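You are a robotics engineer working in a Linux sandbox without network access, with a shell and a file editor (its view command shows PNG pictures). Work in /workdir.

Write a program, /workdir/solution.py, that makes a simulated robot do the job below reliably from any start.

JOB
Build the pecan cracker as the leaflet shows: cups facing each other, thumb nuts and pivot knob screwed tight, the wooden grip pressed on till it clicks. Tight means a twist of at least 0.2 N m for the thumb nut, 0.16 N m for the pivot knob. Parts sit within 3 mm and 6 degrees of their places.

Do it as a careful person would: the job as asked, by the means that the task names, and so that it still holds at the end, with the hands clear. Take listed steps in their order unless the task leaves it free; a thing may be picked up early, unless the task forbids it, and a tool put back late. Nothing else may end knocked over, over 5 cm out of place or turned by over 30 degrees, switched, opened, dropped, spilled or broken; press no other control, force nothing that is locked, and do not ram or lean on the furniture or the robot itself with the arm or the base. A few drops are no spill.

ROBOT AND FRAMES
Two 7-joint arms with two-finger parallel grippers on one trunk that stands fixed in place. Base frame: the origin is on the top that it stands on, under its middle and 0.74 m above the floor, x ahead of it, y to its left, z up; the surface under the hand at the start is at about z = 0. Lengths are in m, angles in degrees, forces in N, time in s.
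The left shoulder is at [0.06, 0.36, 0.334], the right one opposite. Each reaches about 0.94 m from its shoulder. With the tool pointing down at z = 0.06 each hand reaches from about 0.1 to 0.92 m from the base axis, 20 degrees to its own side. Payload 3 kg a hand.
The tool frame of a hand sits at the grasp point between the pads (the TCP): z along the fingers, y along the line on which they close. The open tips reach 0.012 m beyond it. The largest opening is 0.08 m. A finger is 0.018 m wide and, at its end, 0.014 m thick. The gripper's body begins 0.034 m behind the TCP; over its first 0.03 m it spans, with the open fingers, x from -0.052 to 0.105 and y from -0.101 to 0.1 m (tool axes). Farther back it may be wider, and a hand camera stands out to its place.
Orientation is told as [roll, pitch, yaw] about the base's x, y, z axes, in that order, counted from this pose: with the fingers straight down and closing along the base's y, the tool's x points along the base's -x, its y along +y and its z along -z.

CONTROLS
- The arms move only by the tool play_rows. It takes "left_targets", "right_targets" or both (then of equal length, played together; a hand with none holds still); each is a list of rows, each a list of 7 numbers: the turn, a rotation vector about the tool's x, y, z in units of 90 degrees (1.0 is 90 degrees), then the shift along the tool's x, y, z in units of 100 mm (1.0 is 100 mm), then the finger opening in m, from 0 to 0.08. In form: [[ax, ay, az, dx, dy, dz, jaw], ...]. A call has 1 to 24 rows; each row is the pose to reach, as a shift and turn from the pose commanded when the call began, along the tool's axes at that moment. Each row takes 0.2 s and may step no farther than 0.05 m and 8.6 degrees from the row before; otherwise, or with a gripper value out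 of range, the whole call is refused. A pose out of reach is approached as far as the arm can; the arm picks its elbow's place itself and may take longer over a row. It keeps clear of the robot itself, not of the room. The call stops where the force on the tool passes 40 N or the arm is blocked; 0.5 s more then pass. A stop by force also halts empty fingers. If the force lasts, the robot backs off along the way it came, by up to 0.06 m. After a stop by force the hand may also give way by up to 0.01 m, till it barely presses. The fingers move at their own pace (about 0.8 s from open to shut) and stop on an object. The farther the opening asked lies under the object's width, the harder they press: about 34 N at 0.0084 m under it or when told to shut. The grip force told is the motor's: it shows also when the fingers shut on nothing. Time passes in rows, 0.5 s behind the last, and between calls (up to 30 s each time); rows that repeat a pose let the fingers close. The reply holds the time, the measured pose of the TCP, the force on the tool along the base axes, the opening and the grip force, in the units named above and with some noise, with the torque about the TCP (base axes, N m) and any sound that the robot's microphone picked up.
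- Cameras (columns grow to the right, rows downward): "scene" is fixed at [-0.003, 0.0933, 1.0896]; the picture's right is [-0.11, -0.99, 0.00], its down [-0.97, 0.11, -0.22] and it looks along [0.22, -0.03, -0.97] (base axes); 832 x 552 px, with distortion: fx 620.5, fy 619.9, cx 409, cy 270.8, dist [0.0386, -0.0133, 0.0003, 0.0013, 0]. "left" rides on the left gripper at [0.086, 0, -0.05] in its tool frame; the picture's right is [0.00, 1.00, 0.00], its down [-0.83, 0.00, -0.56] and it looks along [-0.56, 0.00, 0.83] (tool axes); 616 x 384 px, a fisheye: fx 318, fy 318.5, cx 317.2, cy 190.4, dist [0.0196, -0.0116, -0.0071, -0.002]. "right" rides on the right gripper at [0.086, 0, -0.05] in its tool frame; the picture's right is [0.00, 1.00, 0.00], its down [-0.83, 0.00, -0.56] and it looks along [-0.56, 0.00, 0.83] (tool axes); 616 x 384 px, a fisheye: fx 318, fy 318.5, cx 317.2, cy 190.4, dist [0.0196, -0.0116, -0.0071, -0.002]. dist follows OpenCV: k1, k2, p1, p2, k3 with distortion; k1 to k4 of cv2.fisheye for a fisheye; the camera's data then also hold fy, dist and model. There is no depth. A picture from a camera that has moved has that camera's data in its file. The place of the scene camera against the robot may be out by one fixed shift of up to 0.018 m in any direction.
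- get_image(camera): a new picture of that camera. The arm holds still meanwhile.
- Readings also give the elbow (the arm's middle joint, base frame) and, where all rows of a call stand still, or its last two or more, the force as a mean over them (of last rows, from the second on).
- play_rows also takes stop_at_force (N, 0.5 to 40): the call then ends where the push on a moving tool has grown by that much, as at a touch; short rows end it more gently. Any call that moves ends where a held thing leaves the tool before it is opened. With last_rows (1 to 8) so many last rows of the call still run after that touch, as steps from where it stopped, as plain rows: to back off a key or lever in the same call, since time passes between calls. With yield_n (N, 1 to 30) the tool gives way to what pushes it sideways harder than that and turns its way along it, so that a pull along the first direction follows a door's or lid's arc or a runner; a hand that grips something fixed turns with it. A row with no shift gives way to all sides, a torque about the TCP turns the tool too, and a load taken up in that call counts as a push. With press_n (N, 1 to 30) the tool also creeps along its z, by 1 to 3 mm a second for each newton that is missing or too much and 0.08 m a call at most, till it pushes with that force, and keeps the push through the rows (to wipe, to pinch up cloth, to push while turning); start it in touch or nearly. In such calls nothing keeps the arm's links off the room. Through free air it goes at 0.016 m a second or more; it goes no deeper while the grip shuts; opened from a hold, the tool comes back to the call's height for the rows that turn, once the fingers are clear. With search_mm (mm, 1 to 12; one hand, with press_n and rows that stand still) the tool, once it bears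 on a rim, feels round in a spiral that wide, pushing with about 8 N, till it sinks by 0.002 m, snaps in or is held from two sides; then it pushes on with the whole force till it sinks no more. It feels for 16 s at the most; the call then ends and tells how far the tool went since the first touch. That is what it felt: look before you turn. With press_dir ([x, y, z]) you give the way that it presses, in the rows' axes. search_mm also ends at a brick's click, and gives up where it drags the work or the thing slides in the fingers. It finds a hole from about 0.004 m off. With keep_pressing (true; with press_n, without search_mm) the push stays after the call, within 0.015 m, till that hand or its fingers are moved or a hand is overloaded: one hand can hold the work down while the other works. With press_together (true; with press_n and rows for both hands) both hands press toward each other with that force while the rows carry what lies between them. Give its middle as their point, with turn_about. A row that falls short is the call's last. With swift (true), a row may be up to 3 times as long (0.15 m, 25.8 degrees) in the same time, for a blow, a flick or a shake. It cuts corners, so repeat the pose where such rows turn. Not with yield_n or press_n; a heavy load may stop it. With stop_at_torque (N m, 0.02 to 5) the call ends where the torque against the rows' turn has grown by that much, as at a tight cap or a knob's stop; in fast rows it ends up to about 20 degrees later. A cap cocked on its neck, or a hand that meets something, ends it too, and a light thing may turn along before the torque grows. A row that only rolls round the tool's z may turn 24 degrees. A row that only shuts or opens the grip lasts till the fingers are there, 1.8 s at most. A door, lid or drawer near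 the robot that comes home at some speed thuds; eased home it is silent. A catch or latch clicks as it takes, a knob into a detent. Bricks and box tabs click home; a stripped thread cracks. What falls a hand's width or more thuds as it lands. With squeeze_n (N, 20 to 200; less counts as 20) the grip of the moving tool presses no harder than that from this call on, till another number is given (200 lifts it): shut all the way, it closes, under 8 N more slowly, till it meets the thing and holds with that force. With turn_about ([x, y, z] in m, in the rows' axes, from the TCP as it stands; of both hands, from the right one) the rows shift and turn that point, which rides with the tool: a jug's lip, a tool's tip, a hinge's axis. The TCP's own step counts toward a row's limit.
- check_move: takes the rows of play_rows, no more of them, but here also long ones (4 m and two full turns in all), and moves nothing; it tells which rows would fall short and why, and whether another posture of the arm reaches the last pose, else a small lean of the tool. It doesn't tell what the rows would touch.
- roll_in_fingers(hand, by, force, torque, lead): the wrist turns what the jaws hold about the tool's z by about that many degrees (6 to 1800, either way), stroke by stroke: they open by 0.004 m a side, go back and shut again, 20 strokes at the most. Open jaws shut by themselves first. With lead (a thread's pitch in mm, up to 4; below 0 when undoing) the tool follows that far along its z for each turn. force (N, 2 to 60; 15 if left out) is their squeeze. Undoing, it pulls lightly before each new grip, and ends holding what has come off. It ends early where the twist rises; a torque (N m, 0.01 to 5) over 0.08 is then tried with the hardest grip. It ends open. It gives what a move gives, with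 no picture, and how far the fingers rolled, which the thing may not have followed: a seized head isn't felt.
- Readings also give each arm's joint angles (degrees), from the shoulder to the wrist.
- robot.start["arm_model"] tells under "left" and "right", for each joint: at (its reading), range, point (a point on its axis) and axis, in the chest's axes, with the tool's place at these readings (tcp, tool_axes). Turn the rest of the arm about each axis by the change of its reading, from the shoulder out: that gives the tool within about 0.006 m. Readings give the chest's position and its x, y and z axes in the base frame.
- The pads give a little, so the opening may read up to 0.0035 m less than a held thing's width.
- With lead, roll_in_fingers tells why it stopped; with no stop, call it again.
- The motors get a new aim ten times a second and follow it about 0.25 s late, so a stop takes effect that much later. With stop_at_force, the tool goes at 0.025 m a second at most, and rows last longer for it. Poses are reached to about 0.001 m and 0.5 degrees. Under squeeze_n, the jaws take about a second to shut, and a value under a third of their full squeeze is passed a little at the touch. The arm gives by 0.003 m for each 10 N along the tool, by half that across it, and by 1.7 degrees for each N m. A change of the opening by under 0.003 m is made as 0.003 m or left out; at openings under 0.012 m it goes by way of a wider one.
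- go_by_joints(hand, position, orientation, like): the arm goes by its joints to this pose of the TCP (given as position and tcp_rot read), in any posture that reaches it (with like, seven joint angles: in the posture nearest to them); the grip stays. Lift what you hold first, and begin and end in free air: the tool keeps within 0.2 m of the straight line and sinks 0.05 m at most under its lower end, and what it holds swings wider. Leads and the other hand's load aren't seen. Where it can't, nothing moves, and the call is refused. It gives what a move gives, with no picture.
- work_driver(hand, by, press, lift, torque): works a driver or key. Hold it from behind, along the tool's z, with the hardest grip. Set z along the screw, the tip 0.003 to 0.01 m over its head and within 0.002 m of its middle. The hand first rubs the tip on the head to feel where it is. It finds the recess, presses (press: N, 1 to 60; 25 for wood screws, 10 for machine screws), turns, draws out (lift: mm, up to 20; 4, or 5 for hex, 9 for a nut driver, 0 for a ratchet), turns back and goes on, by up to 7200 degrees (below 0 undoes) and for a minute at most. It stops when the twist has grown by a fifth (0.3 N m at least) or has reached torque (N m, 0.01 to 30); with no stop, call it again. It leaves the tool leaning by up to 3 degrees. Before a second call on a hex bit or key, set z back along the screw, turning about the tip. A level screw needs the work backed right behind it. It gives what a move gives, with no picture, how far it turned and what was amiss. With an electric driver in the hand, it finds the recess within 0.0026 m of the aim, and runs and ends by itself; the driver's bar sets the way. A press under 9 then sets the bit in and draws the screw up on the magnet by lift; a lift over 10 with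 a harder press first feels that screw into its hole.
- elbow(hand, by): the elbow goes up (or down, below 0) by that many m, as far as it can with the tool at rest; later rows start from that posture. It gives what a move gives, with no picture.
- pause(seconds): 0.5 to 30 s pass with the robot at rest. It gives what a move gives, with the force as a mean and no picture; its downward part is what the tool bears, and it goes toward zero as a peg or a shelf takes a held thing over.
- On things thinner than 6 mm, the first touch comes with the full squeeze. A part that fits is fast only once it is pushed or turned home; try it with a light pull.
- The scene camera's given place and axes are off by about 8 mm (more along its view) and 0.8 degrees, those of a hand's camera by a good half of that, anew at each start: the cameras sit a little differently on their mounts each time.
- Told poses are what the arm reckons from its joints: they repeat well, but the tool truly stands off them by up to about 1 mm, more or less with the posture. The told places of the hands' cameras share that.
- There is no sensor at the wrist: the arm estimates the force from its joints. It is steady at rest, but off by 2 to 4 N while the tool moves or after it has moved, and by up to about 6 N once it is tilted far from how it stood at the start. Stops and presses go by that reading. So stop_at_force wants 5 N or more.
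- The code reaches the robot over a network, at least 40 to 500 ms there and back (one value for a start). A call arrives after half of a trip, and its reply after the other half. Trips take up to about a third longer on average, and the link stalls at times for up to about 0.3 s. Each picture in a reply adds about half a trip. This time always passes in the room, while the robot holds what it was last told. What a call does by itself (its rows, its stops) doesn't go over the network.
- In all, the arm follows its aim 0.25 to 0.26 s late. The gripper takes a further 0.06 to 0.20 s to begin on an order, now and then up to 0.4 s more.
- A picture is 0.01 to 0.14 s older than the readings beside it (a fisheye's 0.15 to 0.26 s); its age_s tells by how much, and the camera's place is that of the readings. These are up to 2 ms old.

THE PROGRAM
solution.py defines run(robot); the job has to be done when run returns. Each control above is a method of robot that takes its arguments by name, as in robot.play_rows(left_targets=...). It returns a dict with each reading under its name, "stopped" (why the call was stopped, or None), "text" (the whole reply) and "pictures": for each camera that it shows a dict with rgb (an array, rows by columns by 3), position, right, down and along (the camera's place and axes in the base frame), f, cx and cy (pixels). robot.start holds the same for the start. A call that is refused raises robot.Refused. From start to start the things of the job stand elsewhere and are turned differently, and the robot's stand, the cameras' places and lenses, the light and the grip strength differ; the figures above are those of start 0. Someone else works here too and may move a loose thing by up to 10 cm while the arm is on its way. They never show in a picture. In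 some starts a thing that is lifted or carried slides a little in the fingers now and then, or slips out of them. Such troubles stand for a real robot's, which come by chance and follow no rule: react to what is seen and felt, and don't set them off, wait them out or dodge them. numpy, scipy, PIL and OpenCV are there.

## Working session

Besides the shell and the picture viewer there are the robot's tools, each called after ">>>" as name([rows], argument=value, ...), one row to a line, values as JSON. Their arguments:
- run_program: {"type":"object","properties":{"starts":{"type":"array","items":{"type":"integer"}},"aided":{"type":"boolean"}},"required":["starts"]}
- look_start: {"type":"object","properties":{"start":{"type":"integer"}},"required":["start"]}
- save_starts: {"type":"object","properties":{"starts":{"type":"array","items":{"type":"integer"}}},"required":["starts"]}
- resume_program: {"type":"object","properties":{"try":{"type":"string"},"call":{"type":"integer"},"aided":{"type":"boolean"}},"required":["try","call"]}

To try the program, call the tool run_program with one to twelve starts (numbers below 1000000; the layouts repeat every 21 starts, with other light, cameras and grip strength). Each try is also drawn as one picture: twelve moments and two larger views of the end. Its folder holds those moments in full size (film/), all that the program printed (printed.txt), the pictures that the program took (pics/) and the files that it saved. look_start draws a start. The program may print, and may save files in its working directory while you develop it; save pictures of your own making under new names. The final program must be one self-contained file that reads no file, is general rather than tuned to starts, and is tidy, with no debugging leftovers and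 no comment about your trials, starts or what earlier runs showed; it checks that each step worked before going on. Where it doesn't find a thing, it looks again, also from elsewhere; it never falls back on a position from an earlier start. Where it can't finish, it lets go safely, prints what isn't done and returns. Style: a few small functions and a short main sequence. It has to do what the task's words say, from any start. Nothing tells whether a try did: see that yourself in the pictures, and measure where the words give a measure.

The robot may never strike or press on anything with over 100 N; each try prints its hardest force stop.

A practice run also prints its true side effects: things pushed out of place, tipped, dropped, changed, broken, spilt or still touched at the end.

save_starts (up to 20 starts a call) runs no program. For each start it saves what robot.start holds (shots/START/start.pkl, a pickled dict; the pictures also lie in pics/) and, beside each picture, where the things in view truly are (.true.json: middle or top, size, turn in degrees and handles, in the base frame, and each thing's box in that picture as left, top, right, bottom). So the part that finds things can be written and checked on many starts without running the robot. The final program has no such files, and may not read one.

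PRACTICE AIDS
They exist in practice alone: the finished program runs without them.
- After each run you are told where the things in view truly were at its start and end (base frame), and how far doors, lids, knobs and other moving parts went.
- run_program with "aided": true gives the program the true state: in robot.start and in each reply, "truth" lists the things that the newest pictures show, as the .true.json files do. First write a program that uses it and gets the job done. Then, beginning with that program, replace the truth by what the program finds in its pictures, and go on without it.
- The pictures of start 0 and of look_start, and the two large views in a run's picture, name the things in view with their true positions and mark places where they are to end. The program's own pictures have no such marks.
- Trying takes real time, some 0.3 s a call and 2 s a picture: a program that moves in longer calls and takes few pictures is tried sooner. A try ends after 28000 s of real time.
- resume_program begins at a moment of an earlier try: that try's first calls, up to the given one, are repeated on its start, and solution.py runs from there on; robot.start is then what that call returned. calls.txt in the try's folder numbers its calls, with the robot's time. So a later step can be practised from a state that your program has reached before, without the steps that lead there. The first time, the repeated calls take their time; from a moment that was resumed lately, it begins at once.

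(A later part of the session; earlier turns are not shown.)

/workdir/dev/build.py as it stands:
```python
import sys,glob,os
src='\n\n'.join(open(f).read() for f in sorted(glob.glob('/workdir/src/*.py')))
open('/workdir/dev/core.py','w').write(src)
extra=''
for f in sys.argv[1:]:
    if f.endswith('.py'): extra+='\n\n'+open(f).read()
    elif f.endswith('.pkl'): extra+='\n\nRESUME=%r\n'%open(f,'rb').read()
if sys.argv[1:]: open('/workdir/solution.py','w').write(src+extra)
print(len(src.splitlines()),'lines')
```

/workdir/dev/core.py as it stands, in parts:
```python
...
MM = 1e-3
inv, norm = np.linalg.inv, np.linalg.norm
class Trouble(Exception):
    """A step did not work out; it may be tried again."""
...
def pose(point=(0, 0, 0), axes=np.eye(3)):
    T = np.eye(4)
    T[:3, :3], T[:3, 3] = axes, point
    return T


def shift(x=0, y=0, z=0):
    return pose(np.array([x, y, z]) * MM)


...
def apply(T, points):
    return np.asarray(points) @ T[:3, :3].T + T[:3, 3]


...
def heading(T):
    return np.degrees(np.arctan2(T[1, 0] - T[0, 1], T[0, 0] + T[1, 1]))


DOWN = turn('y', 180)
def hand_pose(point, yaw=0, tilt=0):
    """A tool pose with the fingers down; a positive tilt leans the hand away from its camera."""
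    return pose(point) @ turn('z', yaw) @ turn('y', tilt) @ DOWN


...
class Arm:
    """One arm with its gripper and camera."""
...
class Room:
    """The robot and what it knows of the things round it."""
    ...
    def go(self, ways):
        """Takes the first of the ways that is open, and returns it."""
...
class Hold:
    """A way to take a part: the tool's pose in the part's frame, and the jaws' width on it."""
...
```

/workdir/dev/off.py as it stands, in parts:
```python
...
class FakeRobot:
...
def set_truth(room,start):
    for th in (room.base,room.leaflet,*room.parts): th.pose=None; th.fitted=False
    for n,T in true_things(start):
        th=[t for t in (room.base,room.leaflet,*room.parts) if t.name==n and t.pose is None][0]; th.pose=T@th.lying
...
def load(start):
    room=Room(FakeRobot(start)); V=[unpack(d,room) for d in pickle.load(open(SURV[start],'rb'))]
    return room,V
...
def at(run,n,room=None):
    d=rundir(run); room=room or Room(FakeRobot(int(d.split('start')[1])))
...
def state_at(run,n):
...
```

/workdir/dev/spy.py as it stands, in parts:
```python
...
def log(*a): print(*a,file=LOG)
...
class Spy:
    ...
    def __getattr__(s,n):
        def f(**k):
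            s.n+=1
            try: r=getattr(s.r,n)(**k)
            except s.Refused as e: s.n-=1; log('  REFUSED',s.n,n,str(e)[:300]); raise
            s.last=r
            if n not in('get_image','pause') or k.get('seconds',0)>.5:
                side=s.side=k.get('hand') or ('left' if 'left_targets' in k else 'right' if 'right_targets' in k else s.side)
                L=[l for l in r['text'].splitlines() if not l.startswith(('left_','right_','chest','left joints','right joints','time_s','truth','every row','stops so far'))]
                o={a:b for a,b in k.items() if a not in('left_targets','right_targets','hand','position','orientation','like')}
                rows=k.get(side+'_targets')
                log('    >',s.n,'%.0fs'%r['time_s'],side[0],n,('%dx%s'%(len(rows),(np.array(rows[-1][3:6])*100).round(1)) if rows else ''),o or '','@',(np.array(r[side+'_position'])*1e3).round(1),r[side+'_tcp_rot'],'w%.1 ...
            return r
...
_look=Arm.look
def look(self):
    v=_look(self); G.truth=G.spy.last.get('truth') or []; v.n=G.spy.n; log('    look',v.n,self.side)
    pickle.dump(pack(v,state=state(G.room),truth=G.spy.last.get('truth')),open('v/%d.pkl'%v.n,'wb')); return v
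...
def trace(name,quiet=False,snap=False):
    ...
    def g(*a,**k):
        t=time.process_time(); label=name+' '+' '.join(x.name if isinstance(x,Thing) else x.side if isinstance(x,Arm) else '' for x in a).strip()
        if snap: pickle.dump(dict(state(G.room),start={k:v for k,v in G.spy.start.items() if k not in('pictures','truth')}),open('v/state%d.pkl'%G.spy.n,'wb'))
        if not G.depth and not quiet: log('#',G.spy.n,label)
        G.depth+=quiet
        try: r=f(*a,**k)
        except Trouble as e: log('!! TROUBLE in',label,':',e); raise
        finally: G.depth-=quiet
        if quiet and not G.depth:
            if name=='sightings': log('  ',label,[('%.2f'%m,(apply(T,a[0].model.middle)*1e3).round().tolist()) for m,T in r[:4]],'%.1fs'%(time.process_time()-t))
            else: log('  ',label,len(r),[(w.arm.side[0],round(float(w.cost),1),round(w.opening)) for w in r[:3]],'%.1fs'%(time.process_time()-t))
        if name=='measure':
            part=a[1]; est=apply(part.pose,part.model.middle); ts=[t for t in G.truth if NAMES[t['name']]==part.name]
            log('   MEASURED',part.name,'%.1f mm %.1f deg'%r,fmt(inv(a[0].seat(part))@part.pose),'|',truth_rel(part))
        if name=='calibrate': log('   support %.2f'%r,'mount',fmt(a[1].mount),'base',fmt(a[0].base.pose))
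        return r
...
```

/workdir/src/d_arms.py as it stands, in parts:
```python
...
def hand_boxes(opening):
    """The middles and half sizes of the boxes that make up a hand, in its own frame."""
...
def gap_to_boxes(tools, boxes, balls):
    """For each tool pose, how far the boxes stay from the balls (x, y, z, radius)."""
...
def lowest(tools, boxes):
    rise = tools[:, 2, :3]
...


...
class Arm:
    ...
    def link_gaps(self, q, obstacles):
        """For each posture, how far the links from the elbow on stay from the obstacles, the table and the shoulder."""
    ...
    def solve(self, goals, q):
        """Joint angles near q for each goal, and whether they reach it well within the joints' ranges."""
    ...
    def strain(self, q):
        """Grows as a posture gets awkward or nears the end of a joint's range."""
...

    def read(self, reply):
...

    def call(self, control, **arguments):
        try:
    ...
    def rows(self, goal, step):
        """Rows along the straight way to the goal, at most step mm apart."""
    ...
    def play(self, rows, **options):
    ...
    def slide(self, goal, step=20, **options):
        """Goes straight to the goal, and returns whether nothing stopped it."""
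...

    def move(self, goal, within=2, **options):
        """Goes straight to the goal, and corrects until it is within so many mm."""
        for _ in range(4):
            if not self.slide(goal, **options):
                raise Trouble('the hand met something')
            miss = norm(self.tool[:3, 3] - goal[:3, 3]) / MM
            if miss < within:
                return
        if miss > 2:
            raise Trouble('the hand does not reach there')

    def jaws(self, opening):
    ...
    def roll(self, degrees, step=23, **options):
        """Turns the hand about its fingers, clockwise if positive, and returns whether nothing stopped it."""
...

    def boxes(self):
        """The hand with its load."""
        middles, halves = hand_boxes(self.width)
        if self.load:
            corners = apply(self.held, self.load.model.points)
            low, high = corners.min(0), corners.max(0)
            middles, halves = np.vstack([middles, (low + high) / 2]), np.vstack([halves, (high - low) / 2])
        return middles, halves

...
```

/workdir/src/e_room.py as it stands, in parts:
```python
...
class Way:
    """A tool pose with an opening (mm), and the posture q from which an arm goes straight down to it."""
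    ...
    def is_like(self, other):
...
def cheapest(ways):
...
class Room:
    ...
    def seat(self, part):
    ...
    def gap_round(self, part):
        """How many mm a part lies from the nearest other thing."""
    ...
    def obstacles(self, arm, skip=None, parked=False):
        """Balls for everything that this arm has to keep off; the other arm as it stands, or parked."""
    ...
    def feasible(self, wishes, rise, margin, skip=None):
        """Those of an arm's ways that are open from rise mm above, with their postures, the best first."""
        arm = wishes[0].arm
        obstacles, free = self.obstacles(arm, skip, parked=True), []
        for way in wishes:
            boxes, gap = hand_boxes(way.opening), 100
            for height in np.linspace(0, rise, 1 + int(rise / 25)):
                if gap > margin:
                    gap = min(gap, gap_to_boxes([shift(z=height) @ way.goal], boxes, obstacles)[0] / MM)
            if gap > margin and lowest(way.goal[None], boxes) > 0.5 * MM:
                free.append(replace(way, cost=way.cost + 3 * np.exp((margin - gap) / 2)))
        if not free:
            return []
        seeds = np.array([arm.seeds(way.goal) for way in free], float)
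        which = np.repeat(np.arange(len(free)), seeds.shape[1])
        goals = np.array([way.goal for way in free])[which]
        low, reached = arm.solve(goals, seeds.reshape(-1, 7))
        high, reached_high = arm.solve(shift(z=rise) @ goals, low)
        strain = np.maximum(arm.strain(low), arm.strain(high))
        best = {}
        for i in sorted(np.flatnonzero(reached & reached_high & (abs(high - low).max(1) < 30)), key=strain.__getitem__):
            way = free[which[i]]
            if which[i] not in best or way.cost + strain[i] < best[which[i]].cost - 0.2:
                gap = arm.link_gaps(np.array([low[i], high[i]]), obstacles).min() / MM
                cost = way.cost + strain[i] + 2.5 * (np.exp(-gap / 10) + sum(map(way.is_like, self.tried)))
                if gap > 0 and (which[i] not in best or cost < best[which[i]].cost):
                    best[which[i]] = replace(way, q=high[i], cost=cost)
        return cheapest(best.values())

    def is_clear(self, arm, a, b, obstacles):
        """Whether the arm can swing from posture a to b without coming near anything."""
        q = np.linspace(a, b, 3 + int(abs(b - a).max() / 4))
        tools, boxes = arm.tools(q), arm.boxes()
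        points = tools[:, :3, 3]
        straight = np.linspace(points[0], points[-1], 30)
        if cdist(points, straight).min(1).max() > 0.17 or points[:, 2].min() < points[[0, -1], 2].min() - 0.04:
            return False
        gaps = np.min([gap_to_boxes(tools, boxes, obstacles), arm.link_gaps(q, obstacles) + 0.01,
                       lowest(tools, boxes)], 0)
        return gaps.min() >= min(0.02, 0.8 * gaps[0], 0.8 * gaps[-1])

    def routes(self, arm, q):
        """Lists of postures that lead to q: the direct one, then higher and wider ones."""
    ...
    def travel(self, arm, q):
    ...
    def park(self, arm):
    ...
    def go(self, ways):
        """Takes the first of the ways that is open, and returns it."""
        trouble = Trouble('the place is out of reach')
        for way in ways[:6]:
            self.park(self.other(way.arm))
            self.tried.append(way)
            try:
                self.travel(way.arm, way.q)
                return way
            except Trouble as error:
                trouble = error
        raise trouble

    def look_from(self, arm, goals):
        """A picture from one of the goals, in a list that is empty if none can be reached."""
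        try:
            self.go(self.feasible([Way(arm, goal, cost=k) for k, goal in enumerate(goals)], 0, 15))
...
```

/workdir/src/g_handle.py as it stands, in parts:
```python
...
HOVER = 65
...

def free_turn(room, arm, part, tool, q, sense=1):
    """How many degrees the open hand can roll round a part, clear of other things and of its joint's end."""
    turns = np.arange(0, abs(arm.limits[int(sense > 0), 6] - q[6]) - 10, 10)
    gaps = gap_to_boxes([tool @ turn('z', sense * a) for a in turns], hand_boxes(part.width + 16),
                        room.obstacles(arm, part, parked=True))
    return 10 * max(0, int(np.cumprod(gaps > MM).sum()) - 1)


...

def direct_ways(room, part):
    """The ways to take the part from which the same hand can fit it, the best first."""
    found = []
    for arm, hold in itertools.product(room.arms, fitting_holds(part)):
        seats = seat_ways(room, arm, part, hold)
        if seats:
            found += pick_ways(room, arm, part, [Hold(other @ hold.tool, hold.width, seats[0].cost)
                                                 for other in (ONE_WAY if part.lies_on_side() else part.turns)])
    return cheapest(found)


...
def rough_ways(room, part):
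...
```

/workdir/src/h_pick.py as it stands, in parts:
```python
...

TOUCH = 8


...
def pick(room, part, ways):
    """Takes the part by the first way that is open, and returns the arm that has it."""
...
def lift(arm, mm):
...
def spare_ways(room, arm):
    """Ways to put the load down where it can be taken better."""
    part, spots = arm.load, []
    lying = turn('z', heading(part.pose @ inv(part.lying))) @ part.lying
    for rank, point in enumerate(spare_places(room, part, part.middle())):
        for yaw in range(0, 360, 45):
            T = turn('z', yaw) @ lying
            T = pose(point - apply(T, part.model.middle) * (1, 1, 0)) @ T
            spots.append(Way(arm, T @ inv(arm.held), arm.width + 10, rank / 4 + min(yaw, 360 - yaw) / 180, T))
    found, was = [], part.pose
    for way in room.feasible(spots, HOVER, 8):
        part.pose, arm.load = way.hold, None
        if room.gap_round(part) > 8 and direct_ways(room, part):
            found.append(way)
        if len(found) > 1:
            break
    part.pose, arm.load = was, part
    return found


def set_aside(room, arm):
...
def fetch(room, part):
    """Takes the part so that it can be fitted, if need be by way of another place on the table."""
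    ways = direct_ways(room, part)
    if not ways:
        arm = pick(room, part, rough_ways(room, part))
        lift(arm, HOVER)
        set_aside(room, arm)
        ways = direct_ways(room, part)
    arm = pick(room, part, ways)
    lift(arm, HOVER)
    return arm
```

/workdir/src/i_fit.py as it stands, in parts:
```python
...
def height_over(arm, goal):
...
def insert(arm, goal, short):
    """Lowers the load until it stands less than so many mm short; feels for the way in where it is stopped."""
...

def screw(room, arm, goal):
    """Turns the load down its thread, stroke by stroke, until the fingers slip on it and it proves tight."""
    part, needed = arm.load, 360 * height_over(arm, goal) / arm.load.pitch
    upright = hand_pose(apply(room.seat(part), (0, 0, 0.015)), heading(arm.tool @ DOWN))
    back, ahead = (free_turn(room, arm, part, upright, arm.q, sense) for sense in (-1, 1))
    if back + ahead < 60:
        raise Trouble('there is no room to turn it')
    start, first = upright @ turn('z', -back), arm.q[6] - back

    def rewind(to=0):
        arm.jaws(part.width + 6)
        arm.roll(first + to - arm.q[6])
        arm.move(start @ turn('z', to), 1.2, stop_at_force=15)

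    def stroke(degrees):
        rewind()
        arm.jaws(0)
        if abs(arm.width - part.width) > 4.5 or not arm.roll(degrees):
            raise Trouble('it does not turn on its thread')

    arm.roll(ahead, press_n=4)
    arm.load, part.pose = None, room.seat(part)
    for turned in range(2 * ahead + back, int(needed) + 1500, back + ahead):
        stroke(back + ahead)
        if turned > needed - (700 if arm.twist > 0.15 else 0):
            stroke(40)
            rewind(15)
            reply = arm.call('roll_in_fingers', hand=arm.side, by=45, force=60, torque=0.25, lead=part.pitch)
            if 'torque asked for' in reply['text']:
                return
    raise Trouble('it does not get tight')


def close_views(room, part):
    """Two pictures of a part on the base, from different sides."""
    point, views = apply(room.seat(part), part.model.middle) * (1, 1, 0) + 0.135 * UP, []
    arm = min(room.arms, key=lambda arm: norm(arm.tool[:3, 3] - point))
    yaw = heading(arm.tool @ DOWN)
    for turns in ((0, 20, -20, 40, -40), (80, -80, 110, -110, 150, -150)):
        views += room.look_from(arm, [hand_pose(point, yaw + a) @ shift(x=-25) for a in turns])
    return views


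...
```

```bash
cd /workdir && export OPENBLAS_NUM_THREADS=1 && python3 - <<'E'
def sub(p,*pairs):
    s=open(p).read()
    for a,b in zip(pairs[::2],pairs[1::2]):
        assert a in s,(p,a); s=s.replace(a,b)
    open(p,'w').write(s)
open('/workdir/dev/ed.py','w').write('''def sub(p,*pairs):
    p='/workdir/'+p; s=open(p).read()
    for a,b in zip(pairs[::2],pairs[1::2]):
        assert a in s,(p,a); s=s.replace(a,b)
    open(p,'w').write(s)
def cut(p,a,b,new):
    p='/workdir/'+p; s=open(p).read(); i=s.index(a); j=s.index(b,i+1) if b else len(s)
    open(p,'w').write(s[:i]+new+s[j:])
''')
import sys; sys.path.insert(0,'dev')
from ed import *
cut('src/d_arms.py','    def boxes(self):','    def look(self):','''    def gaps(self, q, obstacles):
        """For each posture, how far the hand and its load stay from the obstacles and the table."""
        tools = self.tools(q)
        bodies = [(tools, hand_boxes(self.width))]
        if self.load:
            points = self.load.model.points
            bodies.append((tools @ self.held @ pose(self.load.model.middle), (np.zeros((1, 3)), np.ptp(points, 0)[None] / 2)))
        return np.min([np.minimum(gap_to_boxes(*body, obstacles), lowest(*body)) for body in bodies], 0)

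''')
sub('src/d_arms.py','''            if not self.slide(goal, **options):
                raise Trouble('the hand met something')
            miss = norm(self.tool[:3, 3] - goal[:3, 3]) / MM
            if miss < within:
                return
''','''            reply = self.play(self.rows(goal, step), **options)
            if reply['stopped']:
                raise Trouble('the hand met something')
            miss = norm(self.tool[:3, 3] - goal[:3, 3]) / MM
            if miss < within or 'out of reach' in reply['text']:
                break
''','def move(self, goal, within=2, **options):','def move(self, goal, within=2, step=20, **options):')
sub('src/e_room.py','''        tools, boxes = arm.tools(q), arm.boxes()
        points = tools[:, :3, 3]
''','''        points = arm.tools(q)[:, :3, 3]
''','''        gaps = np.min([gap_to_boxes(tools, boxes, obstacles), arm.link_gaps(q, obstacles) + 0.01,
                       lowest(tools, boxes)], 0)
        return gaps.min() >= min(0.02, 0.8 * gaps[0], 0.8 * gaps[-1])
''','''        gaps = np.minimum(arm.gaps(q, obstacles), arm.link_gaps(q, obstacles) + 0.005)
        ends = gaps[[0, -1]].min()
        return gaps.min() >= min(0.02, ends - 0.2 * abs(ends))
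''',"cost = way.cost + strain[i] + 2.5 * (np.exp(-gap / 10) + sum(map(way.is_like, self.tried)))","cost = way.cost + strain[i] + 2.5 * (np.exp((12 - gap) / 10) + sum(map(way.is_like, self.tried)))",
"if gap > 0 and","if gap > 5 and",
'''        trouble = Trouble('the place is out of reach')
        for way in ways[:6]:
            self.park(self.other(way.arm))
            self.tried.append(way)
            try:
                self.travel(way.arm, way.q)
                return way
            except Trouble as error:
                trouble = error
        raise trouble
''','''        trouble = Trouble('the place is out of reach')
        for _ in range(5):
            if not ways:
                break
            way = ways[0]
            self.park(self.other(way.arm))
            self.tried.append(way)
            try:
                self.travel(way.arm, way.q)
                return way
            except Trouble as error:
                trouble, ways = error, [other for other in ways if not way.is_like(other)]
        raise trouble
''')
cut('src/g_handle.py','def free_turn(','def direct_ways(','''def screwing_pose(room, part, yaw):
    return hand_pose(apply(room.seat(part), (0, 0, 0.015)), yaw)


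def open_yaws(room, arm, part):
    """For every fifth degree of yaw, whether the open hand has room round the part's seat."""
    tools = [screwing_pose(room, part, yaw) for yaw in range(0, 360, 5)]
    return gap_to_boxes(tools, hand_boxes(part.width + 16), room.obstacles(arm, part, parked=True)) > MM


def free_turn(arm, yaws, tool, q, sense=1):
    """How many degrees the hand can roll within the open yaws and its last joint's range."""
    turns = np.arange(0, abs(arm.limits[int(sense > 0), 6] - q[6]) - 10, 5)
    free = yaws[np.rint((heading(tool @ DOWN) - sense * turns) / 5).astype(int) % 72]
    return 5 * max(0, int(np.cumprod(free).sum()) - 1)


def seat_ways(room, arm, part, hold, margin=1):
    ways = room.feasible([Way(arm, room.seat(part) @ other @ hold.tool, hold.width + 7, 0, other)
                          for other in part.turns], part.entry + 30, margin, skip=part)
    if part.pitch and ways:
        yaws = open_yaws(room, arm, part)
        for way in ways:
            way.cost += 200 / (20 + free_turn(arm, yaws, way.goal, way.q))
    return cheapest(ways)


''')
cut('src/i_fit.py','def screw(','def close_views(','''def screw(room, arm, goal):
    """Turns the load down its thread, stroke by stroke, until the fingers slip on it and it proves tight."""
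    part, needed = arm.load, 360 * height_over(arm, goal) / arm.load.pitch
    yaws = open_yaws(room, arm, part)
    back, ahead = (free_turn(arm, yaws, arm.tool, arm.q, sense) for sense in (-1, 1))
    if back + ahead < 60:
        raise Trouble('there is no room to turn it')
    first = heading(arm.tool @ DOWN) + back

    def rewind(to=0):
        arm.jaws(part.width + 6)
        arm.roll(to + 20 - (first + 20 - heading(arm.tool @ DOWN)) % 360)
        arm.move(screwing_pose(room, part, first - to), 1.2, stop_at_force=15)

    def stroke(degrees):
        rewind()
        arm.jaws(0)
        if abs(arm.width - part.width) > 4.5 or not arm.roll(degrees):
            raise Trouble('it does not turn on its thread')

    arm.roll(ahead, press_n=4)
    arm.load, part.pose = None, room.seat(part)
    for turned in range(2 * ahead + back, int(needed) + 1500, back + ahead):
        stroke(back + ahead)
        if turned > needed + (-600 if arm.twist > 0.2 else 300):
            stroke(40)
            rewind(15)
            reply = arm.call('roll_in_fingers', hand=arm.side, by=45, force=60, torque=0.25, lead=part.pitch)
            if 'torque asked for' in reply['text']:
                return
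    raise Trouble('it does not get tight')


''')
sub('src/h_pick.py','''        if room.gap_round(part) > 8 and direct_ways(room, part):
            found.append(way)
        if len(found) > 1:
            break
    part.pose, arm.load = was, part
    return found
''','''        if room.gap_round(part) > 8:
            found.append(replace(way, cost=way.cost + min([20] + [later.cost for later in direct_ways(room, part)])))
            if sum(other.cost < way.cost + EASY for other in found) > 2 or len(found) > 40:
                break
    part.pose, arm.load = was, part
    return cheapest(found)
''','''    if not ways:
        arm = pick(room, part, rough_ways(room, part))
        lift(arm, HOVER)
        set_aside(room, arm)
        ways = direct_ways(room, part)
''','''    if not ways or ways[0].cost > EASY + 1:
        rough = rough_ways(room, part)
        if not ways or rough and rough[0].cost + EASY - 1 < ways[0].cost:
            arm = pick(room, part, rough)
            lift(arm, HOVER)
            set_aside(room, arm)
            ways = direct_ways(room, part)
''','TOUCH = 8\n','TOUCH = 8       # N\nEASY = 3.5      # the cost of a way that needs no better one\n')
sub('dev/spy.py',"r[side+'_wrist_torque'][2],","r[side+'_wrist_torque'][2],(np.array(r[side+'_joint angles']).round().astype(int).tolist() if L or n=='go_by_joints' else ''),")
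E
python3 dev/build.py; cat > /tmp/k.py <<'E'
import sys; sys.path.insert(0,'/workdir/dev')
from off import *
for run,n in (('022_start2',515),('022_start3',609)):
    room,v=at(run,n); arm=v.arm; arm.q=arm.solve((shift(z=65)@arm.tool)[None],arm.q[None])[0][0]; arm.load=room.parts[8]
    arm.held=inv(arm.tool)@arm.load.pose
    t=time.time(); ws=spare_ways(room,arm); print([round(w.cost,1) for w in ws],time.time()-t)
    ob=room.obstacles(arm)
    for w in ws[:3]: print([len(r) for r in room.routes(arm,w.q) if all(room.is_clear(arm,a,b,ob) for a,b in zip([arm.q]+r,r))][:2])
room=state_at('022_start3',366); t=time.time(); print([round(w.cost,1) for w in direct_ways(room,room.parts[5])][:5],time.time()-t)
E
python3 /tmp/k.py; cat dev/t4.py
```

```text
1487 lines
[np.float64(1.0), np.float64(1.1), np.float64(1.1)] 1.5355629920959473
[1, 2]
[2, 2]
[2, 3]
[np.float64(1.9), np.float64(2.3), np.float64(3.4), np.float64(20.0), np.float64(20.3), np.float64(20.4), np.float64(20.5), np.float64(20.7), np.float64(20.7), np.float64(20.8), np.float64(20.8), np.float64(20.9), np.float64(20.9), np.float64(21.1), np.float64(21.2), np.float64(21.2), np.float64(21.3), np.float64(21.4), np.float64(21.5), np.float64(21.5), np.float64(21.6), np.float64(21.6), np.float64(21.7), np.float64(21.8), np.float64(21.9), np.float64(22.0), np.float64(22.0), np.float64(22.0), np.float64(22.1), np.float64(22.3), np.float64(22.3), np.float64(22.3), np.float64(22.3), np.float64(22.4), np.float64(22.5), np.float64(22.5), np.float64(22.5), np.float64(22.6), np.float64(22.7), np.float64(22.8), np.float64(22.9)] 7.532415390014648
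[1, 2]
[1, 2]
[2, 3]
[np.float64(1.9), np.float64(1.9), np.float64(1.9), np.float64(1.9), np.float64(1.9)] 3.003527879714966
from off import *
for st in [int(a) for a in sys.argv[1:]] or range(21):
    room=Room(FakeRobot(st)); set_truth(room,st); t0=time.time(); line=''
    for p in room.parts:
        n=p.name.split()[-1][:4]
        if p.pose is None: line+=f' {n}?'
        else:
            W=direct_ways(room,p)
            if W: line+=f" {n}:{W[0].arm.side[0]}{W[0].cost:.1f}"*int(W[0].cost>4)
            else:
                R=rough_ways(room,p); s=any(seat_ways(room,a,p,h) for a in room.arms for h in fitting_holds(p))
                line+=f' {n.upper()}:'+(f'[{R[0].arm.side[0]}{R[0].cost:.1f}]' if R else '[NONE]')+('' if s else 'NOSEAT')
        p.pose=room.seat(p); p.fitted=True
    print(st,line,'%.0fs'%(time.time()-t0),flush=True)
```

```bash
cd /workdir && export OPENBLAS_NUM_THREADS=1 && cat > dev/t5.py <<'E'
from off import *
# kinematic dry run of the planner on the true layouts
def swing(self,q): self.q=np.array(q); self.tool=self.tools(self.q[None])[0]
Arm.swing=swing
def goto(arm,T): q,ok=arm.solve(T[None],arm.q[None]); arm.swing(q[0]); arm.tool=T
def pick(room,part,ways):
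    way=room.go(ways); arm=way.arm; goto(arm,way.goal); arm.load=part; arm.held=inv(arm.tool)@part.pose; arm.width=way.hold.width
    goto(arm,shift(z=HOVER)@arm.tool); return way
for st in [int(a) for a in sys.argv[1:]] or range(21):
    room=Room(FakeRobot(st)); set_truth(room,st); t0=time.time(); line=''
    for a in room.arms: a.swing(a.rest)
    for p in room.parts:
        n=p.name.split()[-1][:4]
        try:
            if p.pose is None: raise Trouble('unseen')
            W=direct_ways(room,p)
            if not W or W[0].cost>EASY+1:
                R=rough_ways(room,p)
                if not W or R and R[0].cost+EASY-1<W[0].cost:
                    w=pick(room,p,R); arm=w.arm; s=room.go(spare_ways(room,arm)); p.pose=s.hold; arm.load=None; arm.width+=10
                    line+=f' {n.upper()}[{arm.side[0]}{w.cost:.1f}>{s.cost:.1f}]'
                    W=direct_ways(room,p)
            w=pick(room,p,W); arm=w.arm
            if w.cost>4: line+=f' {n}:{arm.side[0]}{w.cost:.1f}'
            s=room.go(seat_ways(room,arm,p,Hold(inv(arm.held),arm.width),-1))
            if s.cost>3.5: line+=f' {n}-seat:{s.cost:.1f}'
            arm.load=None; arm.width+=8
        except Trouble as e:
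            line+=f' !!{n}:{e}!!'
            for a in room.arms: a.load=None
        p.pose=room.seat(p); p.fitted=True; room.tried=[]
    print(st,line,'%.0fs'%(time.time()-t0),flush=True)
E
cp dev/core.py /tmp/core_snapshot.py; (cd dev && nohup nice -n 15 python3 t5.py > ../tmp/t5.txt 2>&1 &) ; sleep 3; python3 dev/build.py dev/spy.py; cat > dev/sum.sh <<'E'
#!/bin/bash
# sum.sh run : troubles and oddities
for d in /workdir/runs/$1*; do echo "== $(basename $d) $(grep -h '^real' $d/log.txt)"; grep -h "^# .* install\|^# .* true_up\|MEASURED\|!!\|heard\|limit at\|REFUSED\|left the tool\|Error\|search_mm\|blocked" $d/log.txt | python3 -c "
import sys,re
last=None;n=''
for l in sys.stdin:
    l=l.strip()
    if l.startswith('#'): n=l.split()[1]; continue
    if l.startswith('MEASURED'):
        m=re.search(r'([\d.]+) mm ([\d.]+) deg',l); t=re.search(r'TRUE \[(.*)\] yaw (\S+) tilt (\S+)',l)
        big=float(m[1])>1.4 or float(m[2])>1.5 or (t and (max(abs(float(x)) for x in t[1].split())>1.6 or float(t[3])>1))
        if not big: continue
    if l.startswith('!!'):
        k=l.split(' : ')[-1]
        if k==last: continue
        last=k
    else: last=None
    if l.startswith('>'): l=re.sub(r'@.*?T -?[\d.]+','',l); l=re.sub(r'\{.*\}','{}',l)
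    print(' ',n,l[:170])
"; done
E
chmod +x dev/sum.sh
```

```text
1487 lines
```

>>> run_program(starts=[1,2,3,5,8,10], aided=true)

```text
start 1: the program ran to its end; ended at 799 s after 383 calls; force stops 0; side effects: none; picture: runs/023_start1/film.png
truly, at the start (base frame, m): cracker base middle [0.378, 0.134, 0.038], turned 94.0 degrees; shell pan middle [0.454, 0.509, 0.006], turned 135.0 degrees; anvil block middle [0.298, 0.436, 0.016], turned -99.0 degrees; ram bar middle [0.099, 0.155, 0.017], turned 134.0 degrees; keeper plate middle [0.131, -0.188, 0.004], turned 138.0 degrees; pivot spacer middle [0.329, -0.151, 0.01], turned -49.0 degrees; cracker lever middle [0.37, -0.078, 0.013], turned -85.0 degrees; toggle link middle [0.327, -0.241, 0.004], turned -4.0 degrees; shell guard middle [0.241, 0.547, 0.029], turned 85.0 degrees; thumb nut middle [0.516, 0.421, 0.007], turned -136.0 degrees; thumb nut middle [0.36, 0.398, 0.007], turned 170.0 degrees; thumb nut middle [0.184, 0.41, 0.007], turned 53.0 degrees; pivot knob middle [0.23, 0.2, 0.008], turned -40.0 degrees; lever grip middle [0.162, 0.017, 0.014], turned 115.0 degrees; leaflet middle [0.628, 0.088, 0.133], turned -80.0 degrees
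truly, at the end (base frame, m): cracker base middle [0.378, 0.134, 0.038], turned 94.0 degrees; shell pan middle [0.383, 0.08, 0.033], turned -87.0 degrees; anvil block middle [0.385, 0.035, 0.043], turned 94.0 degrees; ram bar middle [0.378, 0.149, 0.056], turned 94.0 degrees; keeper plate middle [0.377, 0.146, 0.062], turned 94.0 degrees; pivot spacer middle [0.329, -0.151, 0.01], turned -49.0 degrees; cracker lever middle [0.37, -0.078, 0.013], turned -85.0 degrees; toggle link middle [0.327, -0.241, 0.004], turned -4.0 degrees; shell guard middle [0.241, 0.547, 0.029], turned 85.0 degrees; thumb nut middle [0.516, 0.421, 0.007], turned -136.0 degrees; thumb nut middle [0.36, 0.398, 0.007], turned 170.0 degrees; thumb nut middle [0.184, 0.41, 0.007], turned 53.0 degrees; pivot knob middle [0.23, 0.2, 0.008], turned -40.0 degrees; lever grip middle [0.162, 0.017, 0.014], turned 115.0 degrees
ram: the hand does not reach there
thumb nut: the hand does not reach there
thumb nut: the hand does not reach there
thumb nut: the hand does not reach there
thumb nut: the hand does not reach there
thumb nut: the hand does not reach there
thumb nut: the hand does not reach there
thumb nut: the hand does not reach there
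Stopped at thumb nut: the hand does not reach there. Not fitted: thumb nut, thumb nut, thumb nut, spacer, lever, pivot knob, toggle link, grip, shell guard

start 2: the program ran to its end; ended at 298 s after 150 calls; force stops 0; side effects: none; picture: runs/023_start2/film.png
truly, at the start (base frame, m): cracker base middle [0.366, 0.033, 0.038], turned -93.0 degrees; shell pan middle [0.142, 0.148, 0.006], turned 82.0 degrees; anvil block middle [0.373, 0.312, 0.016], turned 60.0 degrees; ram bar middle [0.168, -0.108, 0.017], turned -171.0 degrees; keeper plate middle [0.145, 0.035, 0.004], turned 63.0 degrees; pivot spacer middle [0.265, -0.192, 0.01], turned -60.0 degrees; cracker lever middle [0.389, -0.174, 0.013], turned -84.0 degrees; toggle link middle [0.408, -0.335, 0.004], turned -102.0 degrees; shell guard middle [0.366, 0.43, 0.029], turned -77.0 degrees; thumb nut middle [0.096, 0.217, 0.007], turned 140.0 degrees; thumb nut middle [0.285, 0.327, 0.007], turned 102.0 degrees; thumb nut middle [0.463, 0.287, 0.007], turned -51.0 degrees; pivot knob middle [0.067, -0.125, 0.008], turned 166.0 degrees; lever grip middle [0.098, -0.23, 0.014], turned -117.0 degrees; leaflet middle [0.604, 0.126, 0.133], turned -90.0 degrees
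truly, at the end (base frame, m): cracker base middle [0.366, 0.033, 0.038], turned -93.0 degrees; shell pan middle [0.369, 0.088, 0.033], turned -93.0 degrees; anvil block middle [0.373, 0.312, 0.016], turned 60.0 degrees; ram bar middle [0.168, -0.108, 0.017], turned -171.0 degrees; keeper plate middle [0.145, 0.035, 0.004], turned 63.0 degrees; pivot spacer middle [0.265, -0.192, 0.01], turned -60.0 degrees; cracker lever middle [0.389, -0.174, 0.013], turned -84.0 degrees; toggle link middle [0.408, -0.335, 0.004], turned -102.0 degrees; shell guard middle [0.366, 0.43, 0.029], turned -77.0 degrees; thumb nut middle [0.096, 0.217, 0.007], turned 140.0 degrees; thumb nut middle [0.285, 0.327, 0.007], turned 102.0 degrees; thumb nut middle [0.463, 0.287, 0.007], turned -51.0 degrees; pivot knob middle [0.067, -0.125, 0.008], turned 166.0 degrees; lever grip middle [0.098, -0.23, 0.014], turned -117.0 degrees
shell pan: it is not where it was
shell pan: it sits 2 mm and 1 degrees off
shell pan: the place is out of reach
shell pan: the place is out of reach
shell pan: the place is out of reach
shell pan: the place is out of reach
shell pan: the place is out of reach
Stopped at shell pan: the place is out of reach. Not fitted: shell pan, anvil, ram, keeper plate, thumb nut, thumb nut, thumb nut, spacer, lever, pivot knob, toggle link, grip, shell guard

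start 3: the program ran to its end; ended at 577 s after 520 calls; force stops 0; side effects: none; picture: runs/023_start3/film.png
truly, at the start (base frame, m): cracker base middle [0.347, -0.04, 0.038], turned -103.0 degrees; shell pan middle [0.092, 0.084, 0.006], turned 109.0 degrees; anvil block middle [0.525, 0.243, 0.016], turned -50.0 degrees; ram bar middle [0.14, -0.178, 0.017], turned 4.0 degrees; keeper plate middle [0.042, -0.225, 0.004], turned -23.0 degrees; pivot spacer middle [0.244, -0.253, 0.01], turned -44.0 degrees; cracker lever middle [0.368, -0.255, 0.013], turned -90.0 degrees; toggle link middle [0.514, -0.338, 0.004], turned 80.0 degrees; shell guard middle [0.238, 0.215, 0.029], turned 81.0 degrees; thumb nut middle [0.121, 0.207, 0.007], turned -53.0 degrees; thumb nut middle [0.106, -0.041, 0.007], turned 106.0 degrees; thumb nut middle [0.324, 0.215, 0.007], turned -12.0 degrees; pivot knob middle [0.334, -0.347, 0.008], turned 12.0 degrees; lever grip middle [0.179, -0.244, 0.014], turned 154.0 degrees; leaflet middle [0.637, -0.046, 0.133], turned -93.0 degrees
truly, at the end (base frame, m): cracker base middle [0.347, -0.04, 0.038], turned -103.0 degrees; shell pan middle [0.36, 0.013, 0.033], turned 77.0 degrees; anvil block middle [0.371, 0.056, 0.043], turned -104.0 degrees; ram bar middle [0.343, -0.055, 0.056], turned -103.0 degrees; keeper plate middle [0.345, -0.053, 0.062], turned 77.0 degrees; pivot spacer middle [0.244, -0.253, 0.01], turned -44.0 degrees; cracker lever middle [0.368, -0.255, 0.013], turned -90.0 degrees; toggle link middle [0.514, -0.338, 0.004], turned 80.0 degrees; shell guard middle [0.238, 0.215, 0.029], turned 81.0 degrees; thumb nut middle [0.121, 0.207, 0.007], turned -53.0 degrees; thumb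 nut middle [0.106, -0.041, 0.007], turned 106.0 degrees; thumb nut middle [0.324, 0.215, 0.007], turned -12.0 degrees; lever grip middle [0.179, -0.244, 0.014], turned 154.0 degrees
keeper plate: the hand does not reach there
thumb nut: the hand does not reach there
thumb nut: it is nowhere to be seen
thumb nut: it is nowhere to be seen
thumb nut: it is nowhere to be seen
thumb nut: it is nowhere to be seen
thumb nut: it is nowhere to be seen
thumb nut: it is nowhere to be seen
Stopped at thumb nut: it is nowhere to be seen. Not fitted: thumb nut, thumb nut, thumb nut, spacer, lever, pivot knob, toggle link, grip, shell guard
The right hand stays where it is: the hand does not reach there.

start 5: the program ran to its end; ended at 816 s after 442 calls; force stops 1, the hardest at 43 N; side effects: none; picture: runs/023_start5/film.png
truly, at the start (base frame, m): cracker base middle [0.355, 0.05, 0.038], turned -90.0 degrees; shell pan middle [0.435, 0.321, 0.006], turned -106.0 degrees; anvil block middle [0.26, 0.468, 0.016], turned 7.0 degrees; ram bar middle [0.207, 0.092, 0.017], turned 14.0 degrees; keeper plate middle [0.134, 0.195, 0.004], turned -23.0 degrees; pivot spacer middle [0.175, -0.003, 0.01], turned -73.0 degrees; cracker lever middle [0.48, -0.023, 0.013], turned 5.0 degrees; toggle link middle [0.144, -0.168, 0.004], turned 48.0 degrees; shell guard middle [0.53, 0.436, 0.029], turned -132.0 degrees; thumb nut middle [0.317, 0.423, 0.007], turned -11.0 degrees; thumb nut middle [0.306, 0.337, 0.007], turned -147.0 degrees; thumb nut middle [0.494, 0.146, 0.007], turned 90.0 degrees; pivot knob middle [0.291, -0.365, 0.008], turned 2.0 degrees; lever grip middle [0.468, -0.225, 0.014], turned 62.0 degrees; leaflet middle [0.635, 0.153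, 0.133], turned -88.0 degrees
truly, at the end (base frame, m): cracker base middle [0.354, 0.052, 0.038], turned -90.0 degrees; shell pan middle [0.354, 0.106, 0.033], turned -90.0 degrees; anvil block middle [0.355, 0.152, 0.043], turned -90.0 degrees; ram bar middle [0.354, 0.037, 0.056], turned -90.0 degrees; keeper plate middle [0.355, 0.04, 0.062], turned 90.0 degrees; pivot spacer middle [0.175, -0.003, 0.01], turned -73.0 degrees; cracker lever middle [0.48, -0.023, 0.013], turned 5.0 degrees; toggle link middle [0.144, -0.168, 0.004], turned 48.0 degrees; shell guard middle [0.53, 0.436, 0.029], turned -132.0 degrees; thumb nut middle [0.354, 0.156, 0.067], turned -115.0 degrees; thumb nut middle [0.306, 0.337, 0.007], turned -147.0 degrees; thumb nut middle [0.494, 0.146, 0.007], turned 90.0 degrees; pivot knob middle [0.291, -0.365, 0.008], turned 2.0 degrees; lever grip middle [0.468, -0.225, 0.014], turned 62.0 degrees; leaflet middle [0.635, 0.153, 0.133], turned -88.0 degrees
shell pan: it does not go in
thumb nut: it does not get tight
thumb nut: it is nowhere to be seen
thumb nut: it is nowhere to be seen
thumb nut: it is nowhere to be seen
thumb nut: it is nowhere to be seen
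thumb nut: it is nowhere to be seen
thumb nut: it is nowhere to be seen
Stopped at thumb nut: it is nowhere to be seen. Not fitted: thumb nut, thumb nut, thumb nut, spacer, lever, pivot knob, toggle link, grip, shell guard
The left hand stays where it is: there is no free way for the arm.

start 8: the program ran to its end; ended at 1631 s after 815 calls; force stops 3, the hardest at 108 N; side effects: none; picture: runs/023_start8/film.png
truly, at the start (base frame, m): cracker base middle [0.337, -0.162, 0.038], turned -91.0 degrees; shell pan middle [0.371, 0.101, 0.006], turned 1.0 degrees; anvil block middle [0.127, 0.08, 0.016], turned -157.0 degrees; ram bar middle [0.107, -0.123, 0.017], turned -176.0 degrees; keeper plate middle [0.291, 0.074, 0.004], turned 145.0 degrees; pivot spacer middle [0.38, -0.517, 0.01], turned -23.0 degrees; cracker lever middle [0.368, -0.355, 0.013], turned -90.0 degrees; toggle link middle [0.238, -0.559, 0.004], turned -129.0 degrees; shell guard middle [0.488, 0.075, 0.029], turned -52.0 degrees; thumb nut middle [0.245, 0.219, 0.007], turned 21.0 degrees; thumb nut middle [0.482, -0.043, 0.007], turned -129.0 degrees; thumb nut middle [0.402, 0.224, 0.007], turned 135.0 degrees; pivot knob middle [0.312, -0.414, 0.008], turned 112.0 degrees; lever grip middle [0.239, -0.399, 0.014], turned -8.0 degrees; leaflet middle [0.653, -0.203, 0.133], turned -89.0 degrees
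truly, at the end (base frame, m): cracker base middle [0.337, -0.163, 0.038], turned -92.0 degrees; shell pan middle [0.338, -0.108, 0.033], turned -91.0 degrees; anvil block middle [0.34, -0.064, 0.043], turned -91.0 degrees; ram bar middle [0.337, -0.178, 0.056], turned -92.0 degrees; keeper plate middle [0.337, -0.176, 0.062], turned 89.0 degrees; pivot spacer middle [0.376, -0.274, 0.037], turned -54.0 degrees; cracker lever middle [0.305, -0.272, 0.06], turned -92.0 degrees; toggle link middle [0.238, -0.559, 0.004], turned -129.0 degrees; shell guard middle [0.488, 0.075, 0.029], turned -52.0 degrees; thumb nut middle [0.365, -0.177, 0.073], turned -78.0 degrees; thumb nut middle [0.309, -0.175, 0.073], turned 34.0 degrees; thumb nut middle [0.34, -0.059, 0.066], turned 161.0 degrees; pivot knob middle [0.376, -0.274, 0.065], turned 71.0 degrees; lever grip middle [0.239, -0.399, 0.014], turned -8.0 degrees
ram: it is not where it was
ram: it sits 3 mm and 1 degrees off
thumb nut: the hand met something
lever: the base is not where it was
lever: the base is not where it was
lever: the base is not where it was
lever: the base is not where it was
lever: the base is not where it was
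lever: the base is not where it was
lever: the base is not where it was
Stopped at lever: the base is not where it was. Not fitted: toggle link, grip, shell guard

start 10: the program ran to its end; ended at 605 s after 335 calls; force stops 0; side effects: none; picture: runs/023_start10/film.png
truly, at the start (base frame, m): cracker base middle [0.389, 0.045, 0.038], turned -82.0 degrees; shell pan middle [0.351, 0.301, 0.006], turned -63.0 degrees; anvil block middle [0.254, 0.336, 0.016], turned -179.0 degrees; ram bar middle [0.217, 0.061, 0.017], turned -45.0 degrees; keeper plate middle [0.171, 0.17, 0.004], turned 178.0 degrees; pivot spacer middle [0.239, -0.204, 0.01], turned 112.0 degrees; cracker lever middle [0.387, -0.151, 0.013], turned -91.0 degrees; toggle link middle [0.097, -0.023, 0.004], turned -148.0 degrees; shell guard middle [0.261, 0.478, 0.029], turned 117.0 degrees; thumb nut middle [0.108, 0.23, 0.007], turned 18.0 degrees; thumb nut middle [0.254, 0.142, 0.007], turned 167.0 degrees; thumb nut middle [0.453, 0.315, 0.007], turned 44.0 degrees; pivot knob middle [0.351, -0.27, 0.008], turned -36.0 degrees; lever grip middle [0.228, -0.136, 0.014], turned 131.0 degrees; leaflet middle [0.647, 0.082, 0.133], turned -91.0 degrees
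truly, at the end (base frame, m): cracker base middle [0.389, 0.045, 0.038], turned -82.0 degrees; shell pan middle [0.382, 0.098, 0.033], turned 98.0 degrees; anvil block middle [0.376, 0.143, 0.043], turned -83.0 degrees; ram bar middle [0.392, 0.029, 0.056], turned -82.0 degrees; keeper plate middle [0.392, 0.033, 0.062], turned -82.0 degrees; pivot spacer middle [0.239, -0.204, 0.01], turned 112.0 degrees; cracker lever middle [0.387, -0.151, 0.013], turned -91.0 degrees; toggle link middle [0.097, -0.023, 0.004], turned -148.0 degrees; shell guard middle [0.261, 0.478, 0.029], turned 117.0 degrees; thumb nut middle [0.108, 0.23, 0.007], turned 18.0 degrees; thumb nut middle [0.254, 0.142, 0.007], turned 167.0 degrees; thumb nut middle [0.453, 0.315, 0.007], turned 44.0 degrees; pivot knob middle [0.351, -0.27, 0.008], turned -36.0 degrees; lever grip middle [0.228, -0.136, 0.014], turned 131.0 degrees
thumb nut: the hand does not reach there
thumb nut: the hand does not reach there
thumb nut: the hand does not reach there
thumb nut: the hand does not reach there
thumb nut: the hand does not reach there
thumb nut: the hand does not reach there
thumb nut: there is no free way for the arm
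Stopped at thumb nut: there is no free way for the arm. Not fitted: thumb nut, thumb nut, thumb nut, spacer, lever, pivot knob, toggle link, grip, shell guard
```

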